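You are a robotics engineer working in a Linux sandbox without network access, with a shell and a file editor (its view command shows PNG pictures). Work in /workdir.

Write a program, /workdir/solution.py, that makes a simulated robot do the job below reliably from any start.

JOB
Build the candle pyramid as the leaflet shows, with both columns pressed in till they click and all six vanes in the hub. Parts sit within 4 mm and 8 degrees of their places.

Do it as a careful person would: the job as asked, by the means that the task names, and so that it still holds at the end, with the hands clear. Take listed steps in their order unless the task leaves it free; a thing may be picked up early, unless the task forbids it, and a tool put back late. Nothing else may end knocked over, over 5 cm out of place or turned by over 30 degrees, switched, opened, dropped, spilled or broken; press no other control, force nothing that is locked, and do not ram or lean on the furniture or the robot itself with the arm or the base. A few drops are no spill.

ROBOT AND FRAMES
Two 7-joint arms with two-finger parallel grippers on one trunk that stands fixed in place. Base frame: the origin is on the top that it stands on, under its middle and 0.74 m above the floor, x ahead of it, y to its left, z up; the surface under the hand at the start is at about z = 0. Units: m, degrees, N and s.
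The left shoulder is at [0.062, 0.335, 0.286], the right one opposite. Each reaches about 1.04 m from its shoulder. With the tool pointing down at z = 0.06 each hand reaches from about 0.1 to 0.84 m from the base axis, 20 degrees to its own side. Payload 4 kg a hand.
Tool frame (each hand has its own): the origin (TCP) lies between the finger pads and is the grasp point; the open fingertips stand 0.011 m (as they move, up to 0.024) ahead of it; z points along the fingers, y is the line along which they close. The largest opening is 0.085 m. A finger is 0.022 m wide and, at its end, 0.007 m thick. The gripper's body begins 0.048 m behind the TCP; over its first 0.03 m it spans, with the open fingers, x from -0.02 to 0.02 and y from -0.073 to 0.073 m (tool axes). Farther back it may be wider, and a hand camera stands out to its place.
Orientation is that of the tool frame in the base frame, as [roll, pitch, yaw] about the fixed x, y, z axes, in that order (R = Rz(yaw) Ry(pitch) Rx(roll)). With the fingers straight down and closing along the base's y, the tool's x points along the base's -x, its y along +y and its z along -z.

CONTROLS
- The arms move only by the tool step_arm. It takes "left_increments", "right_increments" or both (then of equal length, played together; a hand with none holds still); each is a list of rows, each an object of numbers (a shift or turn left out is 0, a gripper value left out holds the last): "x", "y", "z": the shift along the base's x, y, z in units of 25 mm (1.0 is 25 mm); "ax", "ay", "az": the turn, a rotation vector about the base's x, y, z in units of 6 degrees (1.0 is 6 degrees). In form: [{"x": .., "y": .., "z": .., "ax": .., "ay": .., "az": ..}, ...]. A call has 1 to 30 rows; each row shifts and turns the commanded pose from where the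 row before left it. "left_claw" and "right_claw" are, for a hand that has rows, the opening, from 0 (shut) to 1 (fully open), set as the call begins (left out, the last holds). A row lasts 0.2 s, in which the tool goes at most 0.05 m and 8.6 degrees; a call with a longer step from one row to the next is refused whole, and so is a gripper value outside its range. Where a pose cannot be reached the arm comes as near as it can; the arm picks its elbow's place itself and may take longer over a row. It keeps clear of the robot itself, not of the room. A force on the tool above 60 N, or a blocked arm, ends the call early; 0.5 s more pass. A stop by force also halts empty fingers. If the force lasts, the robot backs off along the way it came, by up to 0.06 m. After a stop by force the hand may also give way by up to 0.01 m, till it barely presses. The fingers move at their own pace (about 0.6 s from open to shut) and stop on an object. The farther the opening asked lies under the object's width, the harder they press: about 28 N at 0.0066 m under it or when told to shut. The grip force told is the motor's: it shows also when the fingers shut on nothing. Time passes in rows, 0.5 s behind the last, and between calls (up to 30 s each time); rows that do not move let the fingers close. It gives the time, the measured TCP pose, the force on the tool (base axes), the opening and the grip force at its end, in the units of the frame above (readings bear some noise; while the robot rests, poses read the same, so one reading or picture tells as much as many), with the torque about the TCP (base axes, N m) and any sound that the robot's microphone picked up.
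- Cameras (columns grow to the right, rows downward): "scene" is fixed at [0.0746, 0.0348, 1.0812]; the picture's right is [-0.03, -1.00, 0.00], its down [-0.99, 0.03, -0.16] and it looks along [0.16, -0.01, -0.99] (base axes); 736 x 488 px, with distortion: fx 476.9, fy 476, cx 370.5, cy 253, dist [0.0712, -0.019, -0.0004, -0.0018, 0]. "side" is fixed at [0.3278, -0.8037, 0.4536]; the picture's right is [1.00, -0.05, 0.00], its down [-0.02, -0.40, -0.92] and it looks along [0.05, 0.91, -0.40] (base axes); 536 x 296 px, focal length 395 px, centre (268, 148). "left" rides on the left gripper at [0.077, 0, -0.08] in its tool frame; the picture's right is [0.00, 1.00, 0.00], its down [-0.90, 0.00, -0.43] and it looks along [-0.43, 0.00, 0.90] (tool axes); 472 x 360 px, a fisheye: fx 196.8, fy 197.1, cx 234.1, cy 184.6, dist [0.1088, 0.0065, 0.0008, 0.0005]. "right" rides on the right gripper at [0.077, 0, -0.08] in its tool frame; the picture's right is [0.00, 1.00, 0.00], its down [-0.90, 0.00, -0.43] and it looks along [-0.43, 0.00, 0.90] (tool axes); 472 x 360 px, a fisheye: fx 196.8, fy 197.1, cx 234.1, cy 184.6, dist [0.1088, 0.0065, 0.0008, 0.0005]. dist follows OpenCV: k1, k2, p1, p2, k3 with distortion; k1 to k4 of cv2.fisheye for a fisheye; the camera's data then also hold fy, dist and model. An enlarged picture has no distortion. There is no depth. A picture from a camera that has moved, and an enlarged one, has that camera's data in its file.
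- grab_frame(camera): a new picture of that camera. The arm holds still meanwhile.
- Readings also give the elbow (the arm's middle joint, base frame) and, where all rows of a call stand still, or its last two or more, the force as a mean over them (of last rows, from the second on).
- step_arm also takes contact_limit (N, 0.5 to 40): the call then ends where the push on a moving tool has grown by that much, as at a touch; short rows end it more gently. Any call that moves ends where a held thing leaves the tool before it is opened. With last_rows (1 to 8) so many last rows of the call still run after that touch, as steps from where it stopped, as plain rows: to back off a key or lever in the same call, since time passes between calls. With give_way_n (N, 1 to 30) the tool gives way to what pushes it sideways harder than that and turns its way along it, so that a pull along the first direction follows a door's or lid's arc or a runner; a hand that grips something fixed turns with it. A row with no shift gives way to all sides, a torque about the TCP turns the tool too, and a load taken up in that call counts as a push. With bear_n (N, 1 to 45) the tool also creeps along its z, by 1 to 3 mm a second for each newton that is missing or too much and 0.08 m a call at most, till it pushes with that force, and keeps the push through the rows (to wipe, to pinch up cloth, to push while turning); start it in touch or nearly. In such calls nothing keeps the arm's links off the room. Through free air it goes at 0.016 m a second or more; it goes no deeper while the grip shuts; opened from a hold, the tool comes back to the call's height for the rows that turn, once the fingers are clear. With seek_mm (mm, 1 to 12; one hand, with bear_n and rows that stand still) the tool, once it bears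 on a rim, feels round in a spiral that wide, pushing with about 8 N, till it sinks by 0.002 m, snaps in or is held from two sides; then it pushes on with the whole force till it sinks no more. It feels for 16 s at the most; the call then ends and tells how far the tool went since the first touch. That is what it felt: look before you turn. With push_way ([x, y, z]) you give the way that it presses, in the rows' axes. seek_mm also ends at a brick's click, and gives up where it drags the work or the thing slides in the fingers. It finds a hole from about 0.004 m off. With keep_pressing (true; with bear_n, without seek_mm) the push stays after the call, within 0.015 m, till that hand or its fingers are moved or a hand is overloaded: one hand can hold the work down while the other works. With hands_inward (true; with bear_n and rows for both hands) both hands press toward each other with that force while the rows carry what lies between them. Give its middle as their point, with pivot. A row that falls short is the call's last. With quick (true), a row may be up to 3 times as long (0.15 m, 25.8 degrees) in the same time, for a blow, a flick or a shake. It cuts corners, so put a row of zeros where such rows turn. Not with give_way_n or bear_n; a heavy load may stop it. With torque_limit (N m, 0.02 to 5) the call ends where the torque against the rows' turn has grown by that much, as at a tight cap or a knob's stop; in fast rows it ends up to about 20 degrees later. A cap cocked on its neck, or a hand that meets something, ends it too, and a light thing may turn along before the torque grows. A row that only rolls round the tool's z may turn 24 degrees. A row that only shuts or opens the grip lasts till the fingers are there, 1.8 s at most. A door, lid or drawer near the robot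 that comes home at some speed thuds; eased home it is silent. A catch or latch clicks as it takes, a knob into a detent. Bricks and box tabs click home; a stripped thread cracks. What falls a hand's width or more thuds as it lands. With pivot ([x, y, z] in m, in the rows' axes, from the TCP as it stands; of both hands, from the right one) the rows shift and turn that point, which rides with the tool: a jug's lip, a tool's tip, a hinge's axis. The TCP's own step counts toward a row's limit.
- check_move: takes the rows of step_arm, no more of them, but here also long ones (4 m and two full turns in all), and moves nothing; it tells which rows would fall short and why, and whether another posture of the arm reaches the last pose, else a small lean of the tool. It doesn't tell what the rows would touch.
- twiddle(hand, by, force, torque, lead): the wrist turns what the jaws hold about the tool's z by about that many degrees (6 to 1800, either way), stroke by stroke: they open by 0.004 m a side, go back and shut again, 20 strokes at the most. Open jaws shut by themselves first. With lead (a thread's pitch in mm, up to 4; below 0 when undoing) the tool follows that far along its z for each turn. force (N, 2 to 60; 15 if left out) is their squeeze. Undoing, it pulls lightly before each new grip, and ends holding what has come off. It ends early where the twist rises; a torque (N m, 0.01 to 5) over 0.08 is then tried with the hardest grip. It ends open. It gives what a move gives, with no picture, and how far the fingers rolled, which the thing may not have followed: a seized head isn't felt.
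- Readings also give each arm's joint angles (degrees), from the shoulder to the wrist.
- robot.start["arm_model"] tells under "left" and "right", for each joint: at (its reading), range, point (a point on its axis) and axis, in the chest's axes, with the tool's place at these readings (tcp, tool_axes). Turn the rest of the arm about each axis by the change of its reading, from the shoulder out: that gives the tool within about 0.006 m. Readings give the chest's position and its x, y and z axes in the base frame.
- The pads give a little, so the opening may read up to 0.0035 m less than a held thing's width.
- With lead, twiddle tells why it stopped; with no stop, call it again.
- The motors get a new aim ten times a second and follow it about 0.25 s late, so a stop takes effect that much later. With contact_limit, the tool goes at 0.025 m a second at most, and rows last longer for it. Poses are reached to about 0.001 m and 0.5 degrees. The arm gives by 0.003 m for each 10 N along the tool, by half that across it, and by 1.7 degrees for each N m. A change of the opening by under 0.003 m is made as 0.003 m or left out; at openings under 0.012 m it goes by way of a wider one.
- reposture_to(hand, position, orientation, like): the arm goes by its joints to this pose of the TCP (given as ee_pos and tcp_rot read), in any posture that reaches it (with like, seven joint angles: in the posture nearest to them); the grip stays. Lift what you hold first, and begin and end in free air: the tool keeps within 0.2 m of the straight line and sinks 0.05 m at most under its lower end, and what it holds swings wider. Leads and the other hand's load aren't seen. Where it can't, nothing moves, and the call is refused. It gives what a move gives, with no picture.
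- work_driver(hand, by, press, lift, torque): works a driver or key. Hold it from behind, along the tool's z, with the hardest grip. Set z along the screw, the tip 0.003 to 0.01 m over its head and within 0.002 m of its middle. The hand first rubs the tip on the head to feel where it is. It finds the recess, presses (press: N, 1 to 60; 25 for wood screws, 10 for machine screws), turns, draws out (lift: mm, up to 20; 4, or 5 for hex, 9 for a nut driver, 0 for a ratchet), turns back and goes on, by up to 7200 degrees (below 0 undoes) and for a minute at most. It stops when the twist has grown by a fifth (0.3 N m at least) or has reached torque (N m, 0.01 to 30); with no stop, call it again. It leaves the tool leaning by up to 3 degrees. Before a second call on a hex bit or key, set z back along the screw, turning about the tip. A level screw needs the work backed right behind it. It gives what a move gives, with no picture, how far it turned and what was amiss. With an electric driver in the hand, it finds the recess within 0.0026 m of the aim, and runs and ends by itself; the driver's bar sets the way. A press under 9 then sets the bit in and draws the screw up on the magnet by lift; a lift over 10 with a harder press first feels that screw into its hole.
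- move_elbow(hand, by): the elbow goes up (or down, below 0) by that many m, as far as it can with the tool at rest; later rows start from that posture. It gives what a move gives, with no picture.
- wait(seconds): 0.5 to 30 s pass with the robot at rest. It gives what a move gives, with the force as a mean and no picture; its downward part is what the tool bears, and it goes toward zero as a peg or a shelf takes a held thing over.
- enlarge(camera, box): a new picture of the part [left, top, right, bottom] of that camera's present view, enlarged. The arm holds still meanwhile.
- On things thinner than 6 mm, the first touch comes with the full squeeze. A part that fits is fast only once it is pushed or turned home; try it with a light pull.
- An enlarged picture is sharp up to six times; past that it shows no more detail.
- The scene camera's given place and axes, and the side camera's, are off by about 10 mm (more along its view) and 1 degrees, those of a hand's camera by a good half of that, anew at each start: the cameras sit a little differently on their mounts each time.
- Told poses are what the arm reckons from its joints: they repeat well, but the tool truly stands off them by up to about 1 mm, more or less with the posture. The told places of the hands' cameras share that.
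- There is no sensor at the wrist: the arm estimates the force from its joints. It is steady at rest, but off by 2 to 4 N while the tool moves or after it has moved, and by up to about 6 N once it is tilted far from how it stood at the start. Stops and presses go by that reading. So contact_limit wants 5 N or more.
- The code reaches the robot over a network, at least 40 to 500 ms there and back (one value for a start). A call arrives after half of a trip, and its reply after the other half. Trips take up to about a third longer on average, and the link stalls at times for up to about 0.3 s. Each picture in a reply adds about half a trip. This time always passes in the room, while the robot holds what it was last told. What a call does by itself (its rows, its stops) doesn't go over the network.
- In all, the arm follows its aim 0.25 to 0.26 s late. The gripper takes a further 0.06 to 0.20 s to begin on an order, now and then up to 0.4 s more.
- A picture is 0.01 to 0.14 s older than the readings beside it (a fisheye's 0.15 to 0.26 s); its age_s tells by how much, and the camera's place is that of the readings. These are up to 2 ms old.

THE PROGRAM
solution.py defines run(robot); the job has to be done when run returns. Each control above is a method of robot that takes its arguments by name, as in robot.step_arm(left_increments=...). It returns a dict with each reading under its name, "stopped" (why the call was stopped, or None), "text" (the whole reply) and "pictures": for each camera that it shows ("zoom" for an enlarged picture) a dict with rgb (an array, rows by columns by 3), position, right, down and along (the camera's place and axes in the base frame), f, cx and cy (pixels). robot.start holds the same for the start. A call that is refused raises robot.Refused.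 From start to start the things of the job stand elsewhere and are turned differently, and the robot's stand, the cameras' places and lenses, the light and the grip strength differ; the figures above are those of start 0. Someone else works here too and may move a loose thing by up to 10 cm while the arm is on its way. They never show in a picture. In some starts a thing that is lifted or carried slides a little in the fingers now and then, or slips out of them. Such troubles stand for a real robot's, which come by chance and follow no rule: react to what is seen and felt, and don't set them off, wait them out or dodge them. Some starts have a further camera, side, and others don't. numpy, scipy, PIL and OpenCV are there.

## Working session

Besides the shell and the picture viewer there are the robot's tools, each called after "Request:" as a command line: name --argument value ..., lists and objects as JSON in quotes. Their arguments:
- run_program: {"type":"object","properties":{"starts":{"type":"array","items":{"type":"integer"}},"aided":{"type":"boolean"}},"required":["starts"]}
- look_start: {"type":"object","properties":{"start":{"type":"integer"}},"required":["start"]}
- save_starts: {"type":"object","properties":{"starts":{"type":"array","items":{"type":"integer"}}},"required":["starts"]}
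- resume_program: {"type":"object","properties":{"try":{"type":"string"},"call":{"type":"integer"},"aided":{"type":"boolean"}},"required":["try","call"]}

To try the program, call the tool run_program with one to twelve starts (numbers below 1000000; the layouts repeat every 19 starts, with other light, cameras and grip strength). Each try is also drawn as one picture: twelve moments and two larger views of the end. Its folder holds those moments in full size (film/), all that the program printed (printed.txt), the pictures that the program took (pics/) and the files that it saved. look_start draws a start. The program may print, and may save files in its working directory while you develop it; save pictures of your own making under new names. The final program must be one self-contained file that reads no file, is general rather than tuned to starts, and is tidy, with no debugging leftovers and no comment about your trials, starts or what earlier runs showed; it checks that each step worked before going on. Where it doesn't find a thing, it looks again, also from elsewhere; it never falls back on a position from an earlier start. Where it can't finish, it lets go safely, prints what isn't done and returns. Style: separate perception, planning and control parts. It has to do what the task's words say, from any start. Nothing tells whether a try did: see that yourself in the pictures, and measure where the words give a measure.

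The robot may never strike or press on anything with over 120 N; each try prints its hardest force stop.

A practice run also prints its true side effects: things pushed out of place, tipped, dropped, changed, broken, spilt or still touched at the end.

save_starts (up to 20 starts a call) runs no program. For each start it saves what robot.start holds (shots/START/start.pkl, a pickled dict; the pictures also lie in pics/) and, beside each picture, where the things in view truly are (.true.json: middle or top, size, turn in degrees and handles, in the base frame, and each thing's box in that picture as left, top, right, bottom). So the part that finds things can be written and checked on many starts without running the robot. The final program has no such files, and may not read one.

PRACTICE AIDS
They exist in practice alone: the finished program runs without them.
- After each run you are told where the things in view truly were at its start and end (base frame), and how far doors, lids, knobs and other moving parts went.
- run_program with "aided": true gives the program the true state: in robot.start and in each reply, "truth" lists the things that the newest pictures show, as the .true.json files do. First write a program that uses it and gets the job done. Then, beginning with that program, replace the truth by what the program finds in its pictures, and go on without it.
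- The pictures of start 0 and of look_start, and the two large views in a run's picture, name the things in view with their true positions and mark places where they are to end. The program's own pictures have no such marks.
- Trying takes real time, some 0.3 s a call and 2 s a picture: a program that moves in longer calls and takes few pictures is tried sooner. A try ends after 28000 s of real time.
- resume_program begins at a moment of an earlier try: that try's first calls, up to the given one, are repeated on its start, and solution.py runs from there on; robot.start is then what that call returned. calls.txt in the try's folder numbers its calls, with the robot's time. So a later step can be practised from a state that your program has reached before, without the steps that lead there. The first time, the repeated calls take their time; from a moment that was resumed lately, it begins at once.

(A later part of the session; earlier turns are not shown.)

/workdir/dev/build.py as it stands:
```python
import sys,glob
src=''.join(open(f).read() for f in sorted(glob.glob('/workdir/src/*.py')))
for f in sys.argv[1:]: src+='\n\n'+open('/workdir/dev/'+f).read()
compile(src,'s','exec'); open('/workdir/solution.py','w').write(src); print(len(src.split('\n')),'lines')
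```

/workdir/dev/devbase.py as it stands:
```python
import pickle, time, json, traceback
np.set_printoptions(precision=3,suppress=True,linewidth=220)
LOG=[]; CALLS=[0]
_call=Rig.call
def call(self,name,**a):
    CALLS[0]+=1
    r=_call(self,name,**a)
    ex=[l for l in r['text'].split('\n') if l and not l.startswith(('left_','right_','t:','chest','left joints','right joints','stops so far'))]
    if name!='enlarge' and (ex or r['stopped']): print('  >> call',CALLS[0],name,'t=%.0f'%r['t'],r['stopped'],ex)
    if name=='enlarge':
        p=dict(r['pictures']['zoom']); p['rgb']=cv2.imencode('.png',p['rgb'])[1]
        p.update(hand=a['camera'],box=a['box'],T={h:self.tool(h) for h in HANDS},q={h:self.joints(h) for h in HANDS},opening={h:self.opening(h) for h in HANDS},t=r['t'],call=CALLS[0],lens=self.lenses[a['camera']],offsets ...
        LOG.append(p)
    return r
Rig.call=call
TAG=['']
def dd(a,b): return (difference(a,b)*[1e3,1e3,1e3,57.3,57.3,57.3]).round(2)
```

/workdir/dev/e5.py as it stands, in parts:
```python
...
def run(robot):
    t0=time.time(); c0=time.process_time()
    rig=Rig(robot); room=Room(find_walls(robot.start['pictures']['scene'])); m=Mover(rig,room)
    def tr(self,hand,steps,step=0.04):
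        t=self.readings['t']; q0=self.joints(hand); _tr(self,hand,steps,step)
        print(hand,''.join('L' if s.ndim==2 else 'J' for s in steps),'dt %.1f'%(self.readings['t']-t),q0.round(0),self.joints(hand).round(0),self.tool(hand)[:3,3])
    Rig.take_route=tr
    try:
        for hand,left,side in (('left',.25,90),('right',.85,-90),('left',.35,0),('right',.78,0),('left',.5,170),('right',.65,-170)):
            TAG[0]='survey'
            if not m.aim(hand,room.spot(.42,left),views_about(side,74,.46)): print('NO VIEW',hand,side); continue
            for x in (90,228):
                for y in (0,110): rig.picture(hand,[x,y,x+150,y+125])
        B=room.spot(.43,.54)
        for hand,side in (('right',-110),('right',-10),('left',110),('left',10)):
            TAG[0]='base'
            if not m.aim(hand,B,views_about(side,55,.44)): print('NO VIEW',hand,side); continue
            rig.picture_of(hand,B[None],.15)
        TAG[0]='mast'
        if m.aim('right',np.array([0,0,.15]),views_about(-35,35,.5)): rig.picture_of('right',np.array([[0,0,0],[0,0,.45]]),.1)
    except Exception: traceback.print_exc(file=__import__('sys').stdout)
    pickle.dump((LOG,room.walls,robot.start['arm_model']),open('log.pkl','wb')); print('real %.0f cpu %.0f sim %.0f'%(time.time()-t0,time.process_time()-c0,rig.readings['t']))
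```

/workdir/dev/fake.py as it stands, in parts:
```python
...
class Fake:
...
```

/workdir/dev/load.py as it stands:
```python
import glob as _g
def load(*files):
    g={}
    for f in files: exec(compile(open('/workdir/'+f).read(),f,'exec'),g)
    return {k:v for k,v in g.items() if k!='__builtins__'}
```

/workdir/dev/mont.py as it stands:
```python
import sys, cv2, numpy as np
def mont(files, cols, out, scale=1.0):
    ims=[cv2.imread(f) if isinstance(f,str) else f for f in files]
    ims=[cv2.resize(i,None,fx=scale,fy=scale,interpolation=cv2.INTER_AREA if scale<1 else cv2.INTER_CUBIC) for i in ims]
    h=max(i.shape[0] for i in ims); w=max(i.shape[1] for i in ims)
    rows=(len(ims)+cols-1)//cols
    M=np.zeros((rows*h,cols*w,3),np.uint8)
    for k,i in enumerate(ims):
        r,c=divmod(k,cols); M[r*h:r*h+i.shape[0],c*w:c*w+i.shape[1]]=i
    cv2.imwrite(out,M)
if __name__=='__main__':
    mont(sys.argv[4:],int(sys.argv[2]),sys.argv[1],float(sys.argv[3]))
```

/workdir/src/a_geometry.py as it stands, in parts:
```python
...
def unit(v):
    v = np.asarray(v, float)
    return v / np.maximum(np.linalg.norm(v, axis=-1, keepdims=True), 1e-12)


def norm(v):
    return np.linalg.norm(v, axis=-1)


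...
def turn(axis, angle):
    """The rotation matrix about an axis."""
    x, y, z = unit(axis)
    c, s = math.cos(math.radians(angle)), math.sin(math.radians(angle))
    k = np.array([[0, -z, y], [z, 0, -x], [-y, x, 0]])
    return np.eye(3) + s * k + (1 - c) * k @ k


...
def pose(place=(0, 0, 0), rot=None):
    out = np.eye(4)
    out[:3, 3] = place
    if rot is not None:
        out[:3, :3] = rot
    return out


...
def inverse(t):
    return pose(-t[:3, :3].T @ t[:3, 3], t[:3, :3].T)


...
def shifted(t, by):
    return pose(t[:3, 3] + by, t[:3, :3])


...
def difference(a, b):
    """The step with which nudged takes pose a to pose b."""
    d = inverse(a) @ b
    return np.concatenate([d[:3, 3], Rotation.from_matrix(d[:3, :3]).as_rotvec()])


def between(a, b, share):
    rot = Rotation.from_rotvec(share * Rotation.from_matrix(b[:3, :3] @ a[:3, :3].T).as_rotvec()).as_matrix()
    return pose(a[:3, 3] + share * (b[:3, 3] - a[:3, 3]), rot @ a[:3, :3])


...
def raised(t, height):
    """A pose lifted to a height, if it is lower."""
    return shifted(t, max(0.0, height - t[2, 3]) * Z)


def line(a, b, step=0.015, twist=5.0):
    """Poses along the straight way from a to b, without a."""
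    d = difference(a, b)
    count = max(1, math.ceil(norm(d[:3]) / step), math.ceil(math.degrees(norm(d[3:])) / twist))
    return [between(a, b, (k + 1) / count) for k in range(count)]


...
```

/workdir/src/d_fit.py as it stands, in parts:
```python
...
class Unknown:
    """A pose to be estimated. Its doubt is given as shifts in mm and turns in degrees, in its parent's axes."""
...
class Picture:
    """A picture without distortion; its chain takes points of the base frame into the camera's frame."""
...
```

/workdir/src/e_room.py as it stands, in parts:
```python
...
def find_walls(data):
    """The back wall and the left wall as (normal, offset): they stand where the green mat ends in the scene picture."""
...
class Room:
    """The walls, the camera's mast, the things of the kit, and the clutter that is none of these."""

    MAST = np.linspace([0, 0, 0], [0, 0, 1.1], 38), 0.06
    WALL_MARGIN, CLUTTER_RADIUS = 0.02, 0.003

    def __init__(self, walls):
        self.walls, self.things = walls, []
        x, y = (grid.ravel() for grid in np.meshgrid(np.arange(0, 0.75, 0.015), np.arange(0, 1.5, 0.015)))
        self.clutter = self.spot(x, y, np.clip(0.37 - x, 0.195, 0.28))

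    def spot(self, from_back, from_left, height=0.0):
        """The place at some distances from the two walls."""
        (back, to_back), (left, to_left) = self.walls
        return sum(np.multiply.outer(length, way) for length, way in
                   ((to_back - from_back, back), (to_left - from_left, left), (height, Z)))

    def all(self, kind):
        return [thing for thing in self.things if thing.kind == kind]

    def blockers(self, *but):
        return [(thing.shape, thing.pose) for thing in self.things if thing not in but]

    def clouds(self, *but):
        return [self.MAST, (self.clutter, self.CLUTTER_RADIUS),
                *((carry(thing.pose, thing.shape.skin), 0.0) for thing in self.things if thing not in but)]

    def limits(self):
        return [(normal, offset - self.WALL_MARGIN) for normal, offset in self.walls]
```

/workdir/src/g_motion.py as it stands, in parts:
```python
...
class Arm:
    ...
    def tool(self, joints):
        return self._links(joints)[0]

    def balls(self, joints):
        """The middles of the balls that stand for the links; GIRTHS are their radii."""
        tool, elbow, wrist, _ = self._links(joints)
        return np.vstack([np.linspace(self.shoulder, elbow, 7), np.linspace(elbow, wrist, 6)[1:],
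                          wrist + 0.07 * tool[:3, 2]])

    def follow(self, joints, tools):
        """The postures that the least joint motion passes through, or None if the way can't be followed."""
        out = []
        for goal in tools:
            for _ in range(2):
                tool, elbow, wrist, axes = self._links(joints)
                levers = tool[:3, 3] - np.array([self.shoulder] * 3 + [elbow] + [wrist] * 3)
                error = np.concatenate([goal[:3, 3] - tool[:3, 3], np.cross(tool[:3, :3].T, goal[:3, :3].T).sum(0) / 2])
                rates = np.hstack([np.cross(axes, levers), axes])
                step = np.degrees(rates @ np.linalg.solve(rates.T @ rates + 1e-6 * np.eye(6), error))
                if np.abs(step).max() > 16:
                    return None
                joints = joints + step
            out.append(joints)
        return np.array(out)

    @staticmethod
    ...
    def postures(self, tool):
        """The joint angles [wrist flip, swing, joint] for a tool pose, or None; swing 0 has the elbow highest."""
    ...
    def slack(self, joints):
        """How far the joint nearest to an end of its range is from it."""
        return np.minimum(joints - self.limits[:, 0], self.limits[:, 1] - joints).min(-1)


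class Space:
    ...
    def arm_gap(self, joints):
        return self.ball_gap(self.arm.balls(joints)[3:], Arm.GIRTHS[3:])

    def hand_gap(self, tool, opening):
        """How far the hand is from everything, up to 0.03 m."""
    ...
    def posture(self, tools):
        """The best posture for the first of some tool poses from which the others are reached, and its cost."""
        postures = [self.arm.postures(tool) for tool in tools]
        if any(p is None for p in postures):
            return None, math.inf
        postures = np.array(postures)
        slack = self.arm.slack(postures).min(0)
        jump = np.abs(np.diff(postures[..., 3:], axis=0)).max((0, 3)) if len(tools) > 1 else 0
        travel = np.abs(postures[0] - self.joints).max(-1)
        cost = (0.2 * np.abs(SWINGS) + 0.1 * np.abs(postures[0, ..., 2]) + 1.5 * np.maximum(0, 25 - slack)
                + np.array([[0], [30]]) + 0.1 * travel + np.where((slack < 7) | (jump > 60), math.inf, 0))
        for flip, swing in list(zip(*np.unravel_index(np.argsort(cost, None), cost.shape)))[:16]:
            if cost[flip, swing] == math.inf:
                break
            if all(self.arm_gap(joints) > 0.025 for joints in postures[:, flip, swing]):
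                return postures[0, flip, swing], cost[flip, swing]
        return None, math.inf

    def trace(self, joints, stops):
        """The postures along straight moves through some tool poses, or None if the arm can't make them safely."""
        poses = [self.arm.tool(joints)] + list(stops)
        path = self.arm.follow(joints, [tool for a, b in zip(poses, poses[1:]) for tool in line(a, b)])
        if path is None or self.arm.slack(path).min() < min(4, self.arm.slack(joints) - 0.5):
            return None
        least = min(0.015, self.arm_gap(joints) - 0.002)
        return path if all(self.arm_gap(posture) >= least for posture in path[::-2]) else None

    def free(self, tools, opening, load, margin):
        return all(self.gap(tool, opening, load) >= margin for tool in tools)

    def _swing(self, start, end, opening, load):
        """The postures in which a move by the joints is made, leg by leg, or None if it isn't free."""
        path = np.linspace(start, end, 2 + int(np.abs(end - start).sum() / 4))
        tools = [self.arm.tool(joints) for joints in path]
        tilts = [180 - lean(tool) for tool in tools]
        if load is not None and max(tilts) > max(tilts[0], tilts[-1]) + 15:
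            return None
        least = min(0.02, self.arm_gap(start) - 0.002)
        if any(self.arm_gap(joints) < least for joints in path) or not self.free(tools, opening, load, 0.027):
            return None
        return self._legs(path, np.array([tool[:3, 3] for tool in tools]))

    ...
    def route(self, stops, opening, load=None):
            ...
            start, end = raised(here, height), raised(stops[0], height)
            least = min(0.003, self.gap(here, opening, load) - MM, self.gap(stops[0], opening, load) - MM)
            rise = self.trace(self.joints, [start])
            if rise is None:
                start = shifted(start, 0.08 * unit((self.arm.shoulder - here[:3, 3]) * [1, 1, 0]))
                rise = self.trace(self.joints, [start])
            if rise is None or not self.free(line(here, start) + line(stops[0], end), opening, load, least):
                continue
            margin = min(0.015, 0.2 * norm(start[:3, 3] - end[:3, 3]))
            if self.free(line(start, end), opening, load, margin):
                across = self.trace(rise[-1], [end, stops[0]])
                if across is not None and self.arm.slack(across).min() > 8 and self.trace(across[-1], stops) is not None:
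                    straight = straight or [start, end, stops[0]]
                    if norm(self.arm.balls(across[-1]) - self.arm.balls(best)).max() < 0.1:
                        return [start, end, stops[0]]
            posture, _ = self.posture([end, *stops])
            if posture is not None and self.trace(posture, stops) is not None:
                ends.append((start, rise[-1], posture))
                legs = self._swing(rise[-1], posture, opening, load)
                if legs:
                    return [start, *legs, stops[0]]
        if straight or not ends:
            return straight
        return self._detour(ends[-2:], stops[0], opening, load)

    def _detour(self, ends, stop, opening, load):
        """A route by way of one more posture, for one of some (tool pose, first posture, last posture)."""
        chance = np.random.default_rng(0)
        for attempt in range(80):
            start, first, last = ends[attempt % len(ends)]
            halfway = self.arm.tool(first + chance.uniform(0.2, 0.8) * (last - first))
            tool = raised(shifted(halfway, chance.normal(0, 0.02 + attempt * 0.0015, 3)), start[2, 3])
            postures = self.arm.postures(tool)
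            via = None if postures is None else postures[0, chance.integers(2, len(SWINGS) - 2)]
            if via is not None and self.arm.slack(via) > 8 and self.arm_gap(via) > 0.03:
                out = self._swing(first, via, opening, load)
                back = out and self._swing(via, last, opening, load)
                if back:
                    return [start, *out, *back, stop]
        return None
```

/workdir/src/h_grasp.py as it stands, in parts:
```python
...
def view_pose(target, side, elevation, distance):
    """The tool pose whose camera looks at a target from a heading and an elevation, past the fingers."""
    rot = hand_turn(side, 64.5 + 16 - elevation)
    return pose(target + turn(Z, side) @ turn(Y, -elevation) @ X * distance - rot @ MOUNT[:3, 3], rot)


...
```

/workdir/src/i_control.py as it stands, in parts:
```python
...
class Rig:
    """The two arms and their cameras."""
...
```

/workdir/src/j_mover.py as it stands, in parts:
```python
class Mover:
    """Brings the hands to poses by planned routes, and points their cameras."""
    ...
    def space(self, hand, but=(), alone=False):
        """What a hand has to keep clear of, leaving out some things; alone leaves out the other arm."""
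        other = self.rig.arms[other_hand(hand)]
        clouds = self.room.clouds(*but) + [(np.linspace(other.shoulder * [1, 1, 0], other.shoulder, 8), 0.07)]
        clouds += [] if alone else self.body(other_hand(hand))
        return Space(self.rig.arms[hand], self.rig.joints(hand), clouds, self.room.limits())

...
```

```bash
cd /workdir/dev && cat > t1.py <<'EOF'
from fake import *
r=Fake(2); rig=Rig(r); room=Room(find_walls(r.start['pictures']['scene'])); m=Mover(rig,room)
sp=m.space('left')
T=view_pose(room.spot(.42,.25),90,74,.46); q,c=sp.posture([T]); here=rig.tool('left')
start=raised(here,.37); start = shifted(start, 0.08 * unit((sp.arm.shoulder - here[:3, 3]) * [1, 1, 0]))
rise=sp.trace(sp.joints,[start]); print(rise[-1])
print([(round(sp.arm_gap(j),3),round(sp.hand_gap(sp.arm.tool(j),.085),3)) for j in np.linspace(rise[-1],q,12)])
p=sp.arm.follow(rise[-1],line(start,T)); print(p[::4].round(0))
P=sp.arm.postures(view_pose(room.spot(.42,.25),0,74,.46))[0]
for via in P: print(via.round(0),[round(min(sp.arm_gap(j) for j in np.linspace(a,via,12)),3) for a in (rise[-1],q)])
EOF
python3 t1.py | sed 's/np.float64//g'; cd ..; python3 dev/fake.py 1
```

```text
[ 40.433  32.042   3.963  51.256  -2.116  96.76  142.678]
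[(0.05, 0.03), (0.05, 0.03), (0.05, 0.03), (0.05, 0.03), ((0.041), 0.03), ((0.023), 0.03), ((0.011), 0.03), ((0.005), 0.03), ((0.006), 0.03), ((0.013), 0.03), ((0.027), 0.03), ((0.045), 0.03)]
[[ 40.  29.   3.  56.  -2.  95. 148.]
 [ 35.  20.  -0.  71.  -1.  88. 168.]
 [ 29.  11.  -3.  82.  -1.  84. 191.]
 [ 24.   4.  -2.  91.  -3.  82. 216.]
 [ 20.  -3.   1.  98.  -5.  83. 243.]]
[149. -43.  70.  87.  35. 108. -74.] [(-0.147), (-0.219)]
[146. -38.  76.  87.  31. 103. -67.] [(-0.135), (-0.195)]
[145. -32.  82.  87.  26. 100. -60.] [(-0.116), (-0.169)]
[144. -26.  90.  87.  21.  97. -53.] [(-0.095), (-0.141)]
[-35.  20. -81.  87.  15.  94. -46.] [(-0.07), (-0.07)]
[-30.  15. -68.  87.   9.  93. -38.] [(-0.04), (-0.04)]
[-15.  10. -45.  87.   4.  92. -30.] [(-0.006), (-0.006)]
[ 23.   7.   0.  87.  -2.  92. -23.] [(0.032), (0.01)]
[ 60.  10.  45.  87.  -8.  92. -15.] [0.05, (0.01)]
[ 75.  15.  68.  87. -14.  94.  -7.] [0.05, (0.01)]
[ 80.  20.  81.  87. -20.  96.   0.] [0.05, (0.011)]
[-99. -26. -90.  87. -25.  99.   8.] [(-0.005), (0.039)]
[-99. -32. -82.  87. -30. 103.  15.] [(0.0), (0.01)]
[-101.  -38.  -76.   87.  -35.  107.   22.] [(-0.007), (-0.011)]
[-104.  -43.  -70.   87.  -39.  112.   28.] [(-0.029), (-0.029)]
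-- 1
left LJL dt 13.9 [ -7.  16. -38.  92.  10.  75. 148.] [-19.  -4.   0.  99.  -6.  87. -70.] [0.326 0.389 0.371]
right LJL dt 14.4 [-36.  36. -78.  86.  35.  86. 137.] [  0.  -7.   0. 102.  -7.  86. -90.] [ 0.319 -0.294  0.371]
left LLL dt 3.5 [-19.  -4.   0.  99.  -6.  87. -70.] [ -2.   5. -17.  90.  -0.  92. -15.] [0.366 0.247 0.371]
right LLL dt 3.5 [  0.  -7.   0. 102.  -7.  86. -90.] [ 13.   7. -12.  87.  -1.  91. -25.] [ 0.361 -0.183  0.371]
left LJL dt 10.6 [ -2.   5. -17.  90.  -0.  92. -15.] [ 49.  -3.  -0.  98.   4.  80. 140.] [0.283 0.105 0.371]
right LJL dt 11.5 [ 13.   7. -12.  87.  -1.  91. -25.] [ 41.  17.  -0.  75.  -3.  93. 148.] [ 0.358 -0.046  0.372]
right LJJL dt 37.0 [ 41.  17.  -0.  75.  -3.  93. 148.] [ 88. -17.  14. 122.  18.  51. 148.] [ 0.217 -0.056  0.321]
right LJJL dt 19.2 [ 88. -17.  14. 122.  18.  51. 148.] [ 27.  35.   0.  60. -21.  99. -57.] [ 0.441 -0.017  0.321]
left LJL dt 15.0 [ 49.  -3.  -0.  98.   4.  80. 140.] [   3.  -21.    0.  125.  -26.   67. -105.] [0.262 0.197 0.321]
left LLL dt 2.7 [   3.  -21.    0.  125.  -26.   67. -105.] [  8.  16.   3.  91. -23.  87. -56.] [0.398 0.179 0.321]
right LJL dt 7.9 [ 27.  35.   0.  60. -21.  99. -57.] [129. -39.  76.  91.  -8.  99. -92.] [ 0.245 -0.171  0.436]
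real 2 cpu 2 sim 139
```

```bash
cd /workdir && python3 - <<'EOF'
p='/workdir/src/g_motion.py'; s=open(p).read()
a=s.index("            margin = min(0.015, 0.2 * norm(start"); b=s.index("            posture, _ = self.posture([end, *stops])")
s=s[:a]+'''            for way, posture in self._straight_ways(rise[-1], start, end, stops, opening, load):
                straight = straight or way
                if norm(self.arm.balls(posture) - self.arm.balls(best)).max() < 0.1:
                    return way
'''+s[b:]
s=s.replace('''    def _detour(self,''','''    def _straight_ways(self, joints, start, end, stops, opening, load):
        """Free routes of straight moves, with the hand turning the short way or the long way, and their last postures."""
        margin = min(0.015, 0.2 * norm(start[:3, 3] - end[:3, 3]) + 0.03 * norm(difference(start, end)[3:]))
        middle = between(start, end, 0.5)
        for vias in ([], [pose(middle[:3, 3], turn(Z, 180) @ middle[:3, :3])]):
            way = [start, *vias, end]
            path = self.trace(joints, [*way[1:], stops[0]])
            if path is None or self.arm.slack(path).min() < min(8, self.arm.slack(joints) - 0.5):
                continue
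            tools = [tool for a, b in zip(way, way[1:]) for tool in line(a, b)]
            if self.trace(path[-1], stops) is not None and self.free(tools, opening, load, margin):
                yield [*way, stops[0]], path[-1]

    def _detour(self,''')
s=s.replace('''            halfway = self.arm.tool(first + chance.uniform(0.2, 0.8) * (last - first))
            tool = raised(shifted(halfway, chance''','''            halfway = first + chance.uniform(0.2, 0.8) * (last - first)
            tool = raised(shifted(self.arm.tool(halfway), chance''')
s=s.replace("if via is not None and self.arm.slack(via) > 8 and self.arm_gap(via) > 0.03:","if via is not None and self.arm.slack(via) > 8 and np.abs(via - halfway).max() < 110:")
s=s.replace('''                if np.abs(step).max() > 16:
                    return None
                joints = joints + step
''','''                joints = joints + step
                if np.abs(step).max() > 16 or self.slack(joints) < -2:
                    return None
''')
open(p,'w').write(s)
EOF
python3 dev/build.py devbase.py e5.py && python3 dev/fake.py 0 2 1 3 4 5 6 7 8 9 10 11 12 13 14 15 16 17 18 | grep -v "^left\|^right" | paste -s | cut -c1-1500
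```

```text
1169 lines
-- 0	real 1 cpu 1 sim 79	-- 2	NO VIEW left 90	real 11 cpu 11 sim 85	-- 1	real 2 cpu 2 sim 88	-- 3	real 2 cpu 2 sim 83	-- 4	real 1 cpu 1 sim 76	-- 5	real 2 cpu 2 sim 77	-- 6	NO VIEW left 0	NO VIEW left 170	real 12 cpu 12 sim 71	-- 7	real 2 cpu 2 sim 80	-- 8	real 2 cpu 2 sim 102	-- 9	real 1 cpu 1 sim 79	-- 10	real 1 cpu 1 sim 74	-- 11	real 3 cpu 3 sim 85	-- 12	real 2 cpu 2 sim 89	-- 13	real 2 cpu 2 sim 83	-- 14	real 2 cpu 2 sim 73	-- 15	real 2 cpu 2 sim 104	-- 16	real 2 cpu 2 sim 92	-- 17	real 3 cpu 3 sim 90	-- 18	real 1 cpu 1 sim 80
```

```bash
cd /workdir && python3 - <<'EOF'
p='/workdir/src/g_motion.py'; s=open(p).read()
s=s.replace("least = min(0.015, self.arm_gap(joints) - 0.002)","least = min(0.008, self.arm_gap(joints) - 0.002)").replace("least = min(0.02, self.arm_gap(start) - 0.002)","least = min(0.01, self.arm_gap(start) - 0.002)")
a=s.index("        for flip, swing in list(zip("); b=s.index("    def trace(")
s=s[:a]+'''        best = None, math.inf
        for flip, swing in list(zip(*np.unravel_index(np.argsort(cost, None), cost.shape)))[:12]:
            if cost[flip, swing] >= best[1]:
                break
            gap = min(self.arm_gap(joints) for joints in postures[:, flip, swing])
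            total = cost[flip, swing] + 500 * (0.05 - gap)
            if gap > 0.02 and total < best[1]:
                best = postures[0, flip, swing], total
        return best

'''+s[b:]
open(p,'w').write(s)
p='/workdir/src/e_room.py'; s=open(p).read()
s=s.replace("WALL_MARGIN, CLUTTER_RADIUS = 0.02, 0.003","WALL_MARGIN, CLUTTER_RADIUS = 0.012, 0.003")
open(p,'w').write(s)
EOF
python3 dev/build.py devbase.py e5.py && python3 dev/fake.py 0 2 1 3 4 5 6 7 8 9 10 11 12 13 14 15 16 17 18 | grep -v "^left\|^right" | paste -s | cut -c1-1500
```

```text
1172 lines
-- 0	real 1 cpu 1 sim 79	-- 2	real 2 cpu 2 sim 95	-- 1	real 2 cpu 2 sim 88	-- 3	real 2 cpu 2 sim 83	-- 4	real 1 cpu 1 sim 76	-- 5	real 1 cpu 1 sim 77	-- 6	real 2 cpu 2 sim 85	-- 7	real 2 cpu 2 sim 80	-- 8	real 2 cpu 2 sim 102	-- 9	real 1 cpu 1 sim 79	-- 10	real 1 cpu 1 sim 74	-- 11	real 3 cpu 3 sim 85	-- 12	real 2 cpu 2 sim 89	-- 13	real 2 cpu 2 sim 83	-- 14	real 2 cpu 2 sim 78	-- 15	real 2 cpu 2 sim 104	-- 16	real 2 cpu 2 sim 91	-- 17	real 1 cpu 1 sim 88	-- 18	real 1 cpu 1 sim 80
```

```bash
cd /workdir && cat >> dev/devbase.py <<'EOF'
_out=[None]
def print(*a,**k):
    if _out[0] is None: _out[0]=open('dev.txt','w')
    _out[0].write(' '.join(str(x) for x in a)+'\n'); _out[0].flush()
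EOF
sed -i "s/traceback.print_exc(file=__import__('sys').stdout)/print(traceback.format_exc())/" dev/e5.py && python3 dev/build.py devbase.py e5.py
```

```text
1176 lines
```

Request:
run_program --starts '[2,5,6,8,10,11,16,18]' --aided true

```text
start 2: the program ran to its end; ended at 17 s after 4 calls; force stops 0; side effects: none; picture: runs/009_start2/film.png
truly, at the start (base frame, m): round pyramid base middle [0.312, -0.099, 0.015], turned -89.0 degrees; red column knob middle [0.583, -0.329, 0.009], turned -41.0 degrees; red column knob middle [0.109, -0.273, 0.009], turned 102.0 degrees; white turntable middle [0.447, -0.251, 0.099], turned -90.0 degrees; small toadstool middle [0.246, -0.36, 0.018], turned -178.0 degrees; small fir tree middle [0.211, -0.283, 0.027], turned 80.0 degrees; small fir tree middle [0.331, -0.457, 0.027], turned 93.0 degrees; red candle middle [0.384, -0.349, 0.034], turned -90.0 degrees; red candle middle [0.384, -0.404, 0.034], turned -90.0 degrees; red candle middle [0.444, -0.349, 0.034], turned -90.0 degrees; red candle middle [0.444, -0.404, 0.034], turned -90.0 degrees; cross bar middle [0.5, 0.056, 0.005], turned -86.0 degrees; red vane hub middle [0.151, 0.124, 0.011], turned -95.0 degrees; wooden vane middle [0.214, 0.23, 0.007], turned 153.0 degrees; wooden vane middle [0.393, 0.047, 0.006], turned 163.0 degrees; wooden vane middle [0.384, 0.311, 0.007], turned 174.0 degrees
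truly, at the end (base frame, m): round pyramid base middle [0.312, -0.099, 0.015], turned -89.0 degrees; red column knob middle [0.583, -0.329, 0.009], turned -41.0 degrees; red column knob middle [0.109, -0.273, 0.009], turned 102.0 degrees; white turntable middle [0.447, -0.251, 0.099], turned -90.0 degrees; small toadstool middle [0.246, -0.36, 0.018], turned -178.0 degrees; small fir tree middle [0.211, -0.283, 0.027], turned 80.0 degrees; small fir tree middle [0.331, -0.457, 0.027], turned 93.0 degrees; red candle middle [0.384, -0.349, 0.034], turned -90.0 degrees; red candle middle [0.384, -0.404, 0.034], turned -90.0 degrees; red candle middle [0.444, -0.349, 0.034], turned -90.0 degrees; red candle middle [0.444, -0.404, 0.034], turned -90.0 degrees; cross bar middle [0.5, 0.056, 0.005], turned -86.0 degrees; red vane hub middle [0.151, 0.124, 0.011], turned -95.0 degrees; wooden vane middle [0.214, 0.23, 0.007], turned 153.0 degrees; wooden vane middle [0.393, 0.047, 0.006], turned 163.0 degrees; wooden vane middle [0.384, 0.311, 0.007], turned 174.0 degrees

start 5: the program ran to its end; ended at 4 s after 2 calls; force stops 0; side effects: none; picture: runs/009_start5/film.png
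truly, at the start (base frame, m): round pyramid base middle [0.297, 0.207, 0.015], turned -92.0 degrees; red column knob middle [0.162, 0.141, 0.009], turned 28.0 degrees; red column knob middle [0.246, -0.043, 0.009], turned 53.0 degrees; white turntable middle [0.568, 0.007, 0.095], turned -141.0 degrees; small toadstool middle [0.19, -0.148, 0.018], turned 128.0 degrees; small fir tree middle [0.279, 0.045, 0.027], turned 159.0 degrees; small fir tree middle [0.406, -0.171, 0.027], turned -118.0 degrees; red candle middle [0.398, -0.052, 0.034], turned -88.0 degrees; red candle middle [0.399, -0.107, 0.034], turned -88.0 degrees; red candle middle [0.458, -0.05, 0.034], turned -88.0 degrees; red candle middle [0.459, -0.105, 0.034], turned -88.0 degrees; cross bar middle [0.42, 0.2, 0.005], turned 91.0 degrees; red vane hub middle [0.156, 0.002, 0.011], turned -32.0 degrees; wooden vane middle [0.099, 0.188, 0.006], turned 65.0 degrees; wooden vane middle [0.173, 0.363, 0.007], turned 155.0 degrees; wooden vane middle [0.332, 0.553, 0.007], turned 24.0 degrees
truly, at the end (base frame, m): round pyramid base middle [0.297, 0.207, 0.015], turned -92.0 degrees; red column knob middle [0.162, 0.141, 0.009], turned 28.0 degrees; red column knob middle [0.246, -0.043, 0.009], turned 53.0 degrees; white turntable middle [0.568, 0.007, 0.095], turned -141.0 degrees; small toadstool middle [0.19, -0.148, 0.018], turned 128.0 degrees; small fir tree middle [0.279, 0.045, 0.027], turned 159.0 degrees; small fir tree middle [0.406, -0.171, 0.027], turned -118.0 degrees; red candle middle [0.398, -0.052, 0.034], turned -88.0 degrees; red candle middle [0.399, -0.107, 0.034], turned -88.0 degrees; red candle middle [0.458, -0.05, 0.034], turned -88.0 degrees; red candle middle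 [0.459, -0.105, 0.034], turned -88.0 degrees; cross bar middle [0.42, 0.2, 0.005], turned 91.0 degrees; red vane hub middle [0.156, 0.002, 0.011], turned -32.0 degrees; wooden vane middle [0.099, 0.188, 0.006], turned 65.0 degrees; wooden vane middle [0.173, 0.363, 0.007], turned 155.0 degrees; wooden vane middle [0.332, 0.553, 0.007], turned 24.0 degrees

start 6: the program ran to its end; ended at 12 s after 3 calls; force stops 0; side effects: none; picture: runs/009_start6/film.png
truly, at the start (base frame, m): round pyramid base middle [0.307, -0.078, 0.015], turned -90.0 degrees; red column knob middle [0.144, -0.222, 0.009], turned 30.0 degrees; red column knob middle [0.058, -0.408, 0.009], turned 7.0 degrees; white turntable middle [0.599, -0.339, 0.095], turned -143.0 degrees; small toadstool middle [0.435, -0.219, 0.009], turned -91.0 degrees; small fir tree middle [0.315, -0.494, 0.009], turned -149.0 degrees; small fir tree middle [0.177, -0.277, 0.027], turned -155.0 degrees; red candle middle [0.354, -0.367, 0.034], turned -77.0 degrees; red candle middle [0.367, -0.42, 0.034], turned -77.0 degrees; red candle middle [0.412, -0.353, 0.034], turned -77.0 degrees; red candle middle [0.425, -0.407, 0.034], turned -77.0 degrees; cross bar middle [0.466, -0.044, 0.005], turned -99.0 degrees; red vane hub middle [0.123, -0.104, 0.011], turned -52.0 degrees; wooden vane middle [0.272, 0.203, 0.021], turned 90.0 degrees; wooden vane middle [0.139, 0.201, 0.007], turned -14.0 degrees; wooden vane middle [0.342, 0.203, 0.021], turned 90.0 degrees
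truly, at the end (base frame, m): round pyramid base middle [0.307, -0.078, 0.015], turned -90.0 degrees; red column knob middle [0.144, -0.222, 0.009], turned 30.0 degrees; red column knob middle [0.058, -0.408, 0.009], turned 7.0 degrees; white turntable middle [0.599, -0.339, 0.095], turned -143.0 degrees; small toadstool middle [0.435, -0.219, 0.009], turned -91.0 degrees; small fir tree middle [0.315, -0.494, 0.009], turned -149.0 degrees; small fir tree middle [0.177, -0.277, 0.027], turned -155.0 degrees; red candle middle [0.354, -0.367, 0.034], turned -77.0 degrees; red candle middle [0.367, -0.42, 0.034], turned -77.0 degrees; red candle middle [0.412, -0.353, 0.034], turned -77.0 degrees; red candle middle [0.425, -0.407, 0.034], turned -77.0 degrees; cross bar middle [0.466, -0.044, 0.005], turned -99.0 degrees; red vane hub middle [0.123, -0.104, 0.011], turned -52.0 degrees; wooden vane middle [0.272, 0.203, 0.021], turned 90.0 degrees; wooden vane middle [0.139, 0.201, 0.007], turned -14.0 degrees; wooden vane middle [0.342, 0.203, 0.021], turned 90.0 degrees

start 8: the program ran to its end; ended at 10 s after 3 calls; force stops 0; side effects: none; picture: runs/009_start8/film.png
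truly, at the start (base frame, m): round pyramid base middle [0.282, 0.055, 0.015], turned -90.0 degrees; red column knob middle [0.165, -0.205, 0.009], turned 104.0 degrees; red column knob middle [0.136, -0.339, 0.009], turned 53.0 degrees; white turntable middle [0.098, -0.123, 0.095], turned -75.0 degrees; small toadstool middle [0.419, 0.05, 0.028], turned 107.0 degrees; small fir tree middle [0.358, -0.303, 0.027], turned -62.0 degrees; small fir tree middle [0.186, -0.155, 0.027], turned 0.0 degrees; red candle middle [0.336, -0.193, 0.034], turned -87.0 degrees; red candle middle [0.338, -0.248, 0.034], turned -87.0 degrees; red candle middle [0.396, -0.19, 0.034], turned -87.0 degrees; red candle middle [0.398, -0.245, 0.034], turned -87.0 degrees; cross bar middle [0.43, 0.048, 0.005], turned -88.0 degrees; red vane hub middle [0.11, -0.02, 0.011], turned -72.0 degrees; wooden vane middle [0.254, 0.436, 0.006], turned 70.0 degrees; wooden vane middle [0.039, 0.115, 0.007], turned -134.0 degrees; wooden vane middle [0.494, 0.401, 0.006], turned -91.0 degrees
truly, at the end (base frame, m): round pyramid base middle [0.282, 0.055, 0.015], turned -90.0 degrees; red column knob middle [0.165, -0.205, 0.009], turned 104.0 degrees; red column knob middle [0.136, -0.339, 0.009], turned 53.0 degrees; white turntable middle [0.098, -0.123, 0.095], turned -75.0 degrees; small toadstool middle [0.419, 0.05, 0.028], turned 107.0 degrees; small fir tree middle [0.358, -0.303, 0.027], turned -62.0 degrees; small fir tree middle [0.186, -0.155, 0.027], turned 0.0 degrees; red candle middle [0.336, -0.193, 0.034], turned -87.0 degrees; red candle middle [0.338, -0.248, 0.034], turned -87.0 degrees; red candle middle [0.396, -0.19, 0.034], turned -87.0 degrees; red candle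 middle [0.398, -0.245, 0.034], turned -87.0 degrees; cross bar middle [0.43, 0.048, 0.005], turned -88.0 degrees; red vane hub middle [0.11, -0.02, 0.011], turned -72.0 degrees; wooden vane middle [0.254, 0.436, 0.006], turned 70.0 degrees; wooden vane middle [0.039, 0.115, 0.007], turned -134.0 degrees; wooden vane middle [0.494, 0.401, 0.006], turned -91.0 degrees

start 10: the program ran to its end; ended at 10 s after 3 calls; force stops 0; side effects: none; picture: runs/009_start10/film.png
truly, at the start (base frame, m): round pyramid base middle [0.337, 0.031, 0.015], turned -93.0 degrees; red column knob middle [0.26, -0.369, 0.009], turned -127.0 degrees; red column knob middle [0.081, -0.214, 0.009], turned -161.0 degrees; white turntable middle [0.591, -0.203, 0.095], turned -131.0 degrees; small toadstool middle [0.306, -0.357, 0.018], turned 5.0 degrees; small fir tree middle [0.156, -0.272, 0.027], turned -56.0 degrees; small fir tree middle [0.225, -0.193, 0.027], turned -177.0 degrees; red candle middle [0.369, -0.246, 0.034], turned -87.0 degrees; red candle middle [0.372, -0.301, 0.034], turned -87.0 degrees; red candle middle [0.429, -0.243, 0.034], turned -87.0 degrees; red candle middle [0.432, -0.298, 0.034], turned -87.0 degrees; cross bar middle [0.481, 0.036, 0.005], turned 80.0 degrees; red vane hub middle [0.106, -0.043, 0.011], turned 81.0 degrees; wooden vane middle [0.183, -0.079, 0.006], turned -98.0 degrees; wooden vane middle [0.475, 0.341, 0.006], turned -168.0 degrees; wooden vane middle [0.37, 0.329, 0.011], turned -100.0 degrees
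truly, at the end (base frame, m): round pyramid base middle [0.337, 0.031, 0.015], turned -93.0 degrees; red column knob middle [0.26, -0.369, 0.009], turned -127.0 degrees; red column knob middle [0.081, -0.214, 0.009], turned -161.0 degrees; white turntable middle [0.591, -0.203, 0.095], turned -131.0 degrees; small toadstool middle [0.306, -0.357, 0.018], turned 5.0 degrees; small fir tree middle [0.156, -0.272, 0.027], turned -56.0 degrees; small fir tree middle [0.225, -0.193, 0.027], turned -177.0 degrees; red candle middle [0.369, -0.246, 0.034], turned -87.0 degrees; red candle middle [0.372, -0.301, 0.034], turned -87.0 degrees; red candle middle [0.429, -0.243, 0.034], turned -87.0 degrees; red candle middle [0.432, -0.298, 0.034], turned -87.0 degrees; cross bar middle [0.481, 0.036, 0.005], turned 80.0 degrees; red vane hub middle [0.106, -0.043, 0.011], turned 81.0 degrees; wooden vane middle [0.183, -0.079, 0.006], turned -98.0 degrees; wooden vane middle [0.475, 0.341, 0.006], turned -168.0 degrees; wooden vane middle [0.37, 0.329, 0.011], turned -100.0 degrees

start 11: the program ran to its end; ended at 10 s after 3 calls; force stops 0; side effects: none; picture: runs/009_start11/film.png
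truly, at the start (base frame, m): round pyramid base middle [0.244, 0.044, 0.015], turned 91.0 degrees; red column knob middle [0.468, -0.257, 0.009], turned -12.0 degrees; red column knob middle [0.076, -0.07, 0.009], turned 69.0 degrees; white turntable middle [0.56, -0.218, 0.095], turned 151.0 degrees; small toadstool middle [0.41, 0.068, 0.009], turned -158.0 degrees; small fir tree middle [0.458, 0.107, 0.027], turned 154.0 degrees; small fir tree middle [0.148, -0.12, 0.027], turned 3.0 degrees; red candle middle [0.342, -0.205, 0.034], turned -90.0 degrees; red candle middle [0.342, -0.26, 0.034], turned -90.0 degrees; red candle middle [0.402, -0.205, 0.034], turned -90.0 degrees; red candle middle [0.402, -0.26, 0.034], turned -90.0 degrees; cross bar middle [0.385, 0.068, 0.005], turned -92.0 degrees; red vane hub middle [0.044, -0.181, 0.011], turned -38.0 degrees; wooden vane middle [0.352, 0.208, 0.007], turned -28.0 degrees; wooden vane middle [0.046, 0.214, 0.007], turned -70.0 degrees; wooden vane middle [0.304, 0.357, 0.021], turned 86.0 degrees
truly, at the end (base frame, m): round pyramid base middle [0.244, 0.044, 0.015], turned 91.0 degrees; red column knob middle [0.468, -0.257, 0.009], turned -12.0 degrees; red column knob middle [0.076, -0.07, 0.009], turned 69.0 degrees; white turntable middle [0.56, -0.218, 0.095], turned 151.0 degrees; small toadstool middle [0.41, 0.068, 0.009], turned -158.0 degrees; small fir tree middle [0.458, 0.107, 0.027], turned 154.0 degrees; small fir tree middle [0.148, -0.12, 0.027], turned 3.0 degrees; red candle middle [0.342, -0.205, 0.034], turned -90.0 degrees; red candle middle [0.342, -0.26, 0.034], turned -90.0 degrees; red candle middle [0.402, -0.205, 0.034], turned -90.0 degrees; red candle middle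 [0.402, -0.26, 0.034], turned -90.0 degrees; cross bar middle [0.385, 0.068, 0.005], turned -92.0 degrees; red vane hub middle [0.044, -0.181, 0.011], turned -38.0 degrees; wooden vane middle [0.352, 0.208, 0.007], turned -28.0 degrees; wooden vane middle [0.046, 0.214, 0.007], turned -70.0 degrees; wooden vane middle [0.304, 0.357, 0.021], turned 86.0 degrees

start 16: the program ran to its end; ended at 16 s after 4 calls; force stops 0; side effects: none; picture: runs/009_start16/film.png
truly, at the start (base frame, m): round pyramid base middle [0.282, -0.045, 0.015], turned -90.0 degrees; red column knob middle [0.111, -0.253, 0.009], turned -173.0 degrees; red column knob middle [0.149, -0.3, 0.009], turned 88.0 degrees; white turntable middle [0.403, -0.204, 0.099], turned -89.0 degrees; small toadstool middle [0.268, -0.403, 0.018], turned -112.0 degrees; small fir tree middle [0.486, -0.027, 0.018], turned 173.0 degrees; small fir tree middle [0.194, -0.25, 0.027], turned -145.0 degrees; red candle middle [0.342, -0.303, 0.034], turned -89.0 degrees; red candle middle [0.343, -0.358, 0.034], turned -89.0 degrees; red candle middle [0.402, -0.302, 0.034], turned -89.0 degrees; red candle middle [0.403, -0.357, 0.034], turned -89.0 degrees; cross bar middle [0.453, -0.045, 0.005], turned -83.0 degrees; red vane hub middle [0.066, -0.082, 0.011], turned -168.0 degrees; wooden vane middle [0.065, 0.197, 0.007], turned -157.0 degrees; wooden vane middle [0.107, 0.047, 0.007], turned -94.0 degrees; wooden vane middle [0.199, 0.104, 0.007], turned -31.0 degrees
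truly, at the end (base frame, m): round pyramid base middle [0.282, -0.045, 0.015], turned -90.0 degrees; red column knob middle [0.111, -0.253, 0.009], turned -173.0 degrees; red column knob middle [0.149, -0.3, 0.009], turned 88.0 degrees; white turntable middle [0.403, -0.204, 0.099], turned -89.0 degrees; small toadstool middle [0.268, -0.403, 0.018], turned -112.0 degrees; small fir tree middle [0.486, -0.027, 0.018], turned 173.0 degrees; small fir tree middle [0.194, -0.25, 0.027], turned -145.0 degrees; red candle middle [0.342, -0.303, 0.034], turned -89.0 degrees; red candle middle [0.343, -0.358, 0.034], turned -89.0 degrees; red candle middle [0.402, -0.302, 0.034], turned -89.0 degrees; red candle middle [0.403, -0.357, 0.034], turned -89.0 degrees; cross bar middle [0.453, -0.045, 0.005], turned -83.0 degrees; red vane hub middle [0.066, -0.082, 0.011], turned -168.0 degrees; wooden vane middle [0.065, 0.197, 0.007], turned -157.0 degrees; wooden vane middle [0.107, 0.047, 0.007], turned -94.0 degrees; wooden vane middle [0.199, 0.104, 0.007], turned -31.0 degrees

start 18: the program ran to its end; ended at 10 s after 3 calls; force stops 0; side effects: none; picture: runs/009_start18/film.png
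truly, at the start (base frame, m): round pyramid base middle [0.326, -0.002, 0.015], turned -97.0 degrees; red column knob middle [0.181, -0.322, 0.009], turned -169.0 degrees; red column knob middle [0.155, -0.192, 0.009], turned 99.0 degrees; white turntable middle [0.541, -0.203, 0.095], turned 117.0 degrees; small toadstool middle [0.386, -0.365, 0.018], turned 110.0 degrees; small fir tree middle [0.528, -0.085, 0.008], turned 142.0 degrees; small fir tree middle [0.502, -0.322, 0.027], turned -141.0 degrees; red candle middle [0.392, -0.255, 0.034], turned -90.0 degrees; red candle middle [0.392, -0.31, 0.034], turned -90.0 degrees; red candle middle [0.452, -0.255, 0.034], turned -90.0 degrees; red candle middle [0.452, -0.31, 0.034], turned -90.0 degrees; cross bar middle [0.495, 0.034, 0.005], turned -78.0 degrees; red vane hub middle [0.17, 0.049, 0.011], turned 74.0 degrees; wooden vane middle [0.339, 0.158, 0.006], turned 133.0 degrees; wooden vane middle [0.351, 0.37, 0.007], turned 81.0 degrees; wooden vane middle [0.083, 0.191, 0.007], turned -154.0 degrees
truly, at the end (base frame, m): round pyramid base middle [0.326, -0.002, 0.015], turned -97.0 degrees; red column knob middle [0.181, -0.322, 0.009], turned -169.0 degrees; red column knob middle [0.155, -0.192, 0.009], turned 99.0 degrees; white turntable middle [0.541, -0.203, 0.095], turned 117.0 degrees; small toadstool middle [0.386, -0.365, 0.018], turned 110.0 degrees; small fir tree middle [0.528, -0.085, 0.008], turned 142.0 degrees; small fir tree middle [0.502, -0.322, 0.027], turned -141.0 degrees; red candle middle [0.392, -0.255, 0.034], turned -90.0 degrees; red candle middle [0.392, -0.31, 0.034], turned -90.0 degrees; red candle middle [0.452, -0.255, 0.034], turned -90.0 degrees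; red candle middle [0.452, -0.31, 0.034], turned -90.0 degrees; cross bar middle [0.495, 0.034, 0.005], turned -78.0 degrees; red vane hub middle [0.17, 0.049, 0.011], turned 74.0 degrees; wooden vane middle [0.339, 0.158, 0.006], turned 133.0 degrees; wooden vane middle [0.351, 0.37, 0.007], turned 81.0 degrees; wooden vane middle [0.083, 0.191, 0.007], turned -154.0 degrees
```

```bash
cd /workdir/runs && for k in 2 5 8; do cut -c1-330 009_start$k/dev.txt | grep -v "^  File\|^    "; done; cat 009_start8/calls.txt | cut -c1-400
```

```text
left LJL dt 16.6 [ 40.  46.   4.  41.  -3.  93. 143.] [-33.  -7. -40. 100. -11.  85. -96.] [0.322 0.231 0.371]
Traceback (most recent call last):
KeyError: 't'

real 11 cpu 0 sim 17
left LLL dt 3.7 [  23.   38.   61.   79.  -33.   82. -143.] [ -0.   9.  51.  88. -11.  92. -39.] [0.33  0.543 0.372]
Traceback (most recent call last):
KeyError: 't'

real 3 cpu 0 sim 4
left LLLL dt 9.4 [ -9.  21. -45.  94.  15.  71. 141.] [-37. -13.  -7. 106.  -7.  90. -60.] [0.254 0.392 0.371]
Traceback (most recent call last):
KeyError: 't'

real 8 cpu 0 sim 9
1 6.8 s step_arm
2 9.4 s step_arm
3 9.5 s enlarge
```

```bash
cd /workdir && sed -i "s/t=r\['t'\],call/t=self.readings['t'],call/; s/'t=%.0f'%r\['t'\]/'t=%.0f'%self.readings['t']/" dev/devbase.py && python3 dev/build.py devbase.py e5.py
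```

```text
1176 lines
```

Request:
run_program --starts '[2]' --aided true

```text
start 2: the program ran to its end; ended at 121 s after 54 calls; force stops 0; side effects: none; picture: runs/010_start2/film.png
truly, at the start (base frame, m): round pyramid base middle [0.312, -0.099, 0.015], turned -89.0 degrees; red column knob middle [0.583, -0.329, 0.009], turned -41.0 degrees; red column knob middle [0.109, -0.273, 0.009], turned 102.0 degrees; white turntable middle [0.447, -0.251, 0.099], turned -90.0 degrees; small toadstool middle [0.246, -0.36, 0.018], turned -178.0 degrees; small fir tree middle [0.211, -0.283, 0.027], turned 80.0 degrees; small fir tree middle [0.331, -0.457, 0.027], turned 93.0 degrees; red candle middle [0.384, -0.349, 0.034], turned -90.0 degrees; red candle middle [0.384, -0.404, 0.034], turned -90.0 degrees; red candle middle [0.444, -0.349, 0.034], turned -90.0 degrees; red candle middle [0.444, -0.404, 0.034], turned -90.0 degrees; cross bar middle [0.5, 0.056, 0.005], turned -86.0 degrees; red vane hub middle [0.151, 0.124, 0.011], turned -95.0 degrees; wooden vane middle [0.214, 0.23, 0.007], turned 153.0 degrees; wooden vane middle [0.393, 0.047, 0.006], turned 163.0 degrees; wooden vane middle [0.384, 0.311, 0.007], turned 174.0 degrees
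truly, at the end (base frame, m): round pyramid base middle [0.312, -0.099, 0.015], turned -89.0 degrees; red column knob middle [0.583, -0.329, 0.009], turned -41.0 degrees; red column knob middle [0.109, -0.273, 0.009], turned 102.0 degrees; white turntable middle [0.447, -0.251, 0.099], turned -90.0 degrees; small toadstool middle [0.246, -0.36, 0.018], turned -178.0 degrees; small fir tree middle [0.211, -0.283, 0.027], turned 80.0 degrees; small fir tree middle [0.331, -0.457, 0.027], turned 93.0 degrees; red candle middle [0.384, -0.349, 0.034], turned -90.0 degrees; red candle middle [0.384, -0.404, 0.034], turned -90.0 degrees; red candle middle [0.444, -0.349, 0.034], turned -90.0 degrees; red candle middle [0.444, -0.404, 0.034], turned -90.0 degrees; cross bar middle [0.5, 0.056, 0.005], turned -86.0 degrees; red vane hub middle [0.151, 0.124, 0.011], turned -95.0 degrees; wooden vane middle [0.214, 0.23, 0.007], turned 153.0 degrees; wooden vane middle [0.393, 0.047, 0.006], turned 163.0 degrees; wooden vane middle [0.384, 0.311, 0.007], turned 174.0 degrees
```

```bash
cd /workdir/runs && cut -c1-330 010_start2/dev.txt
```

```text
left LJL dt 16.6 [ 40.  46.   4.  41.  -3.  93. 143.] [-33.  -6. -40.  99. -11.  85. -96.] [0.322 0.23  0.371]
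right LLL dt 6.6 [ -21.   13.   21.   84.   -5.   84. -138.] [-19.   0.  10.  95.  -5.  88. -60.] [ 0.338 -0.451  0.371]
left LJL dt 9.4 [-33.  -6. -40.  99. -11.  85. -96.] [ 34.  14.  -2.  78.  -3.  92. -36.] [0.366 0.089 0.371]
right LLL dt 6.6 [-19.   0.  10.  95.  -6.  88. -60.] [-6.  6. -4. 89.  0. 92.  1.] [ 0.379 -0.34   0.372]
left LLLL dt 9.6 [ 34.  14.  -2.  78.  -3.  92. -36.] [ 36.  20. -40.  76.  18.  86. 115.] [ 0.287 -0.054  0.371]
right LLLL dt 11.9 [-6.  6. -4. 89.  0. 92.  1.] [ 32. -31.  -7. 120.   5.  74. 150.] [ 0.217 -0.23   0.355]
right LJJL dt 23.2 [ 32. -31.  -7. 120.   5.  74. 150.] [-13. -19.  -0. 124. -26.  73. -90.] [ 0.269 -0.24   0.322]
right LLL dt 4.4 [-13. -19.  -0. 124. -26.  73. -90.] [  4.  30. -11.  71. -12.  99. -44.] [ 0.449 -0.175  0.321]
left LJL dt 16.7 [ 36.  19. -40.  76.  18.  86. 115.] [ -20.  -14.  -50.  116.  -32.   56. -127.] [0.27  0.039 0.322]
left LJL dt 7.1 [ -20.  -14.  -50.  116.  -32.   56. -127.] [ 25.  23.  -0.  81. -25.  82. -75.] [0.405 0.021 0.322]
right LJL dt 7.7 [  4.  29. -11.  71. -12.  99. -44.] [-50.  27. -83.  90. -17. 103. -73.] [ 0.245 -0.171  0.436]
real 82 cpu 2 sim 120
```

```bash
cd /workdir/dev && cat > lg.py <<'EOF'
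import pickle,sys,glob
from load import load
globals().update(load(*sorted(f[9:] for f in glob.glob('/workdir/src/*.py')),'dev/tools.py'))
def getlog(run):
    D=pickle.load(open(f'/workdir/runs/{run}/log.pkl','rb'))
    for p in D[0]: p['rgb']=cv2.imdecode(p['rgb'],1)
    return D
def topic(p,lens=None,shift=.25,twist=.04):
    P=Picture(p,[Unknown(np.eye(4),shift,twist),p['lens'] if lens is None else lens,inverse(p['T'][p['hand']])]); P.hand=p['hand']; P.rec=p; return P
EOF
python3 - <<'EOF'
from lg import *
L,walls,_=getlog('010_start2')
ims=[]
for v in range(6):
    t=[cv2.resize(L[4*v+i]['rgb'][:,:,::-1],(220,183),interpolation=cv2.INTER_AREA) for i in range(4)]
    ims.append(np.vstack([np.hstack([t[0],t[2]]),np.hstack([t[1],t[3]])])[::-1,::-1])
ims+=[cv2.resize(p['rgb'][::-1,::-1,::-1],(440,366),interpolation=cv2.INTER_AREA) for p in (L[24],L[28])]
mont(ims,4,'../view/a.png'); print([round(p['f']) for p in L])
EOF
```

```text
[423, 527, 423, 527, 423, 527, 423, 527, 423, 527, 423, 527, 423, 527, 423, 527, 423, 527, 423, 527, 423, 527, 423, 527, 615, 609, 615, 615, 318]
```

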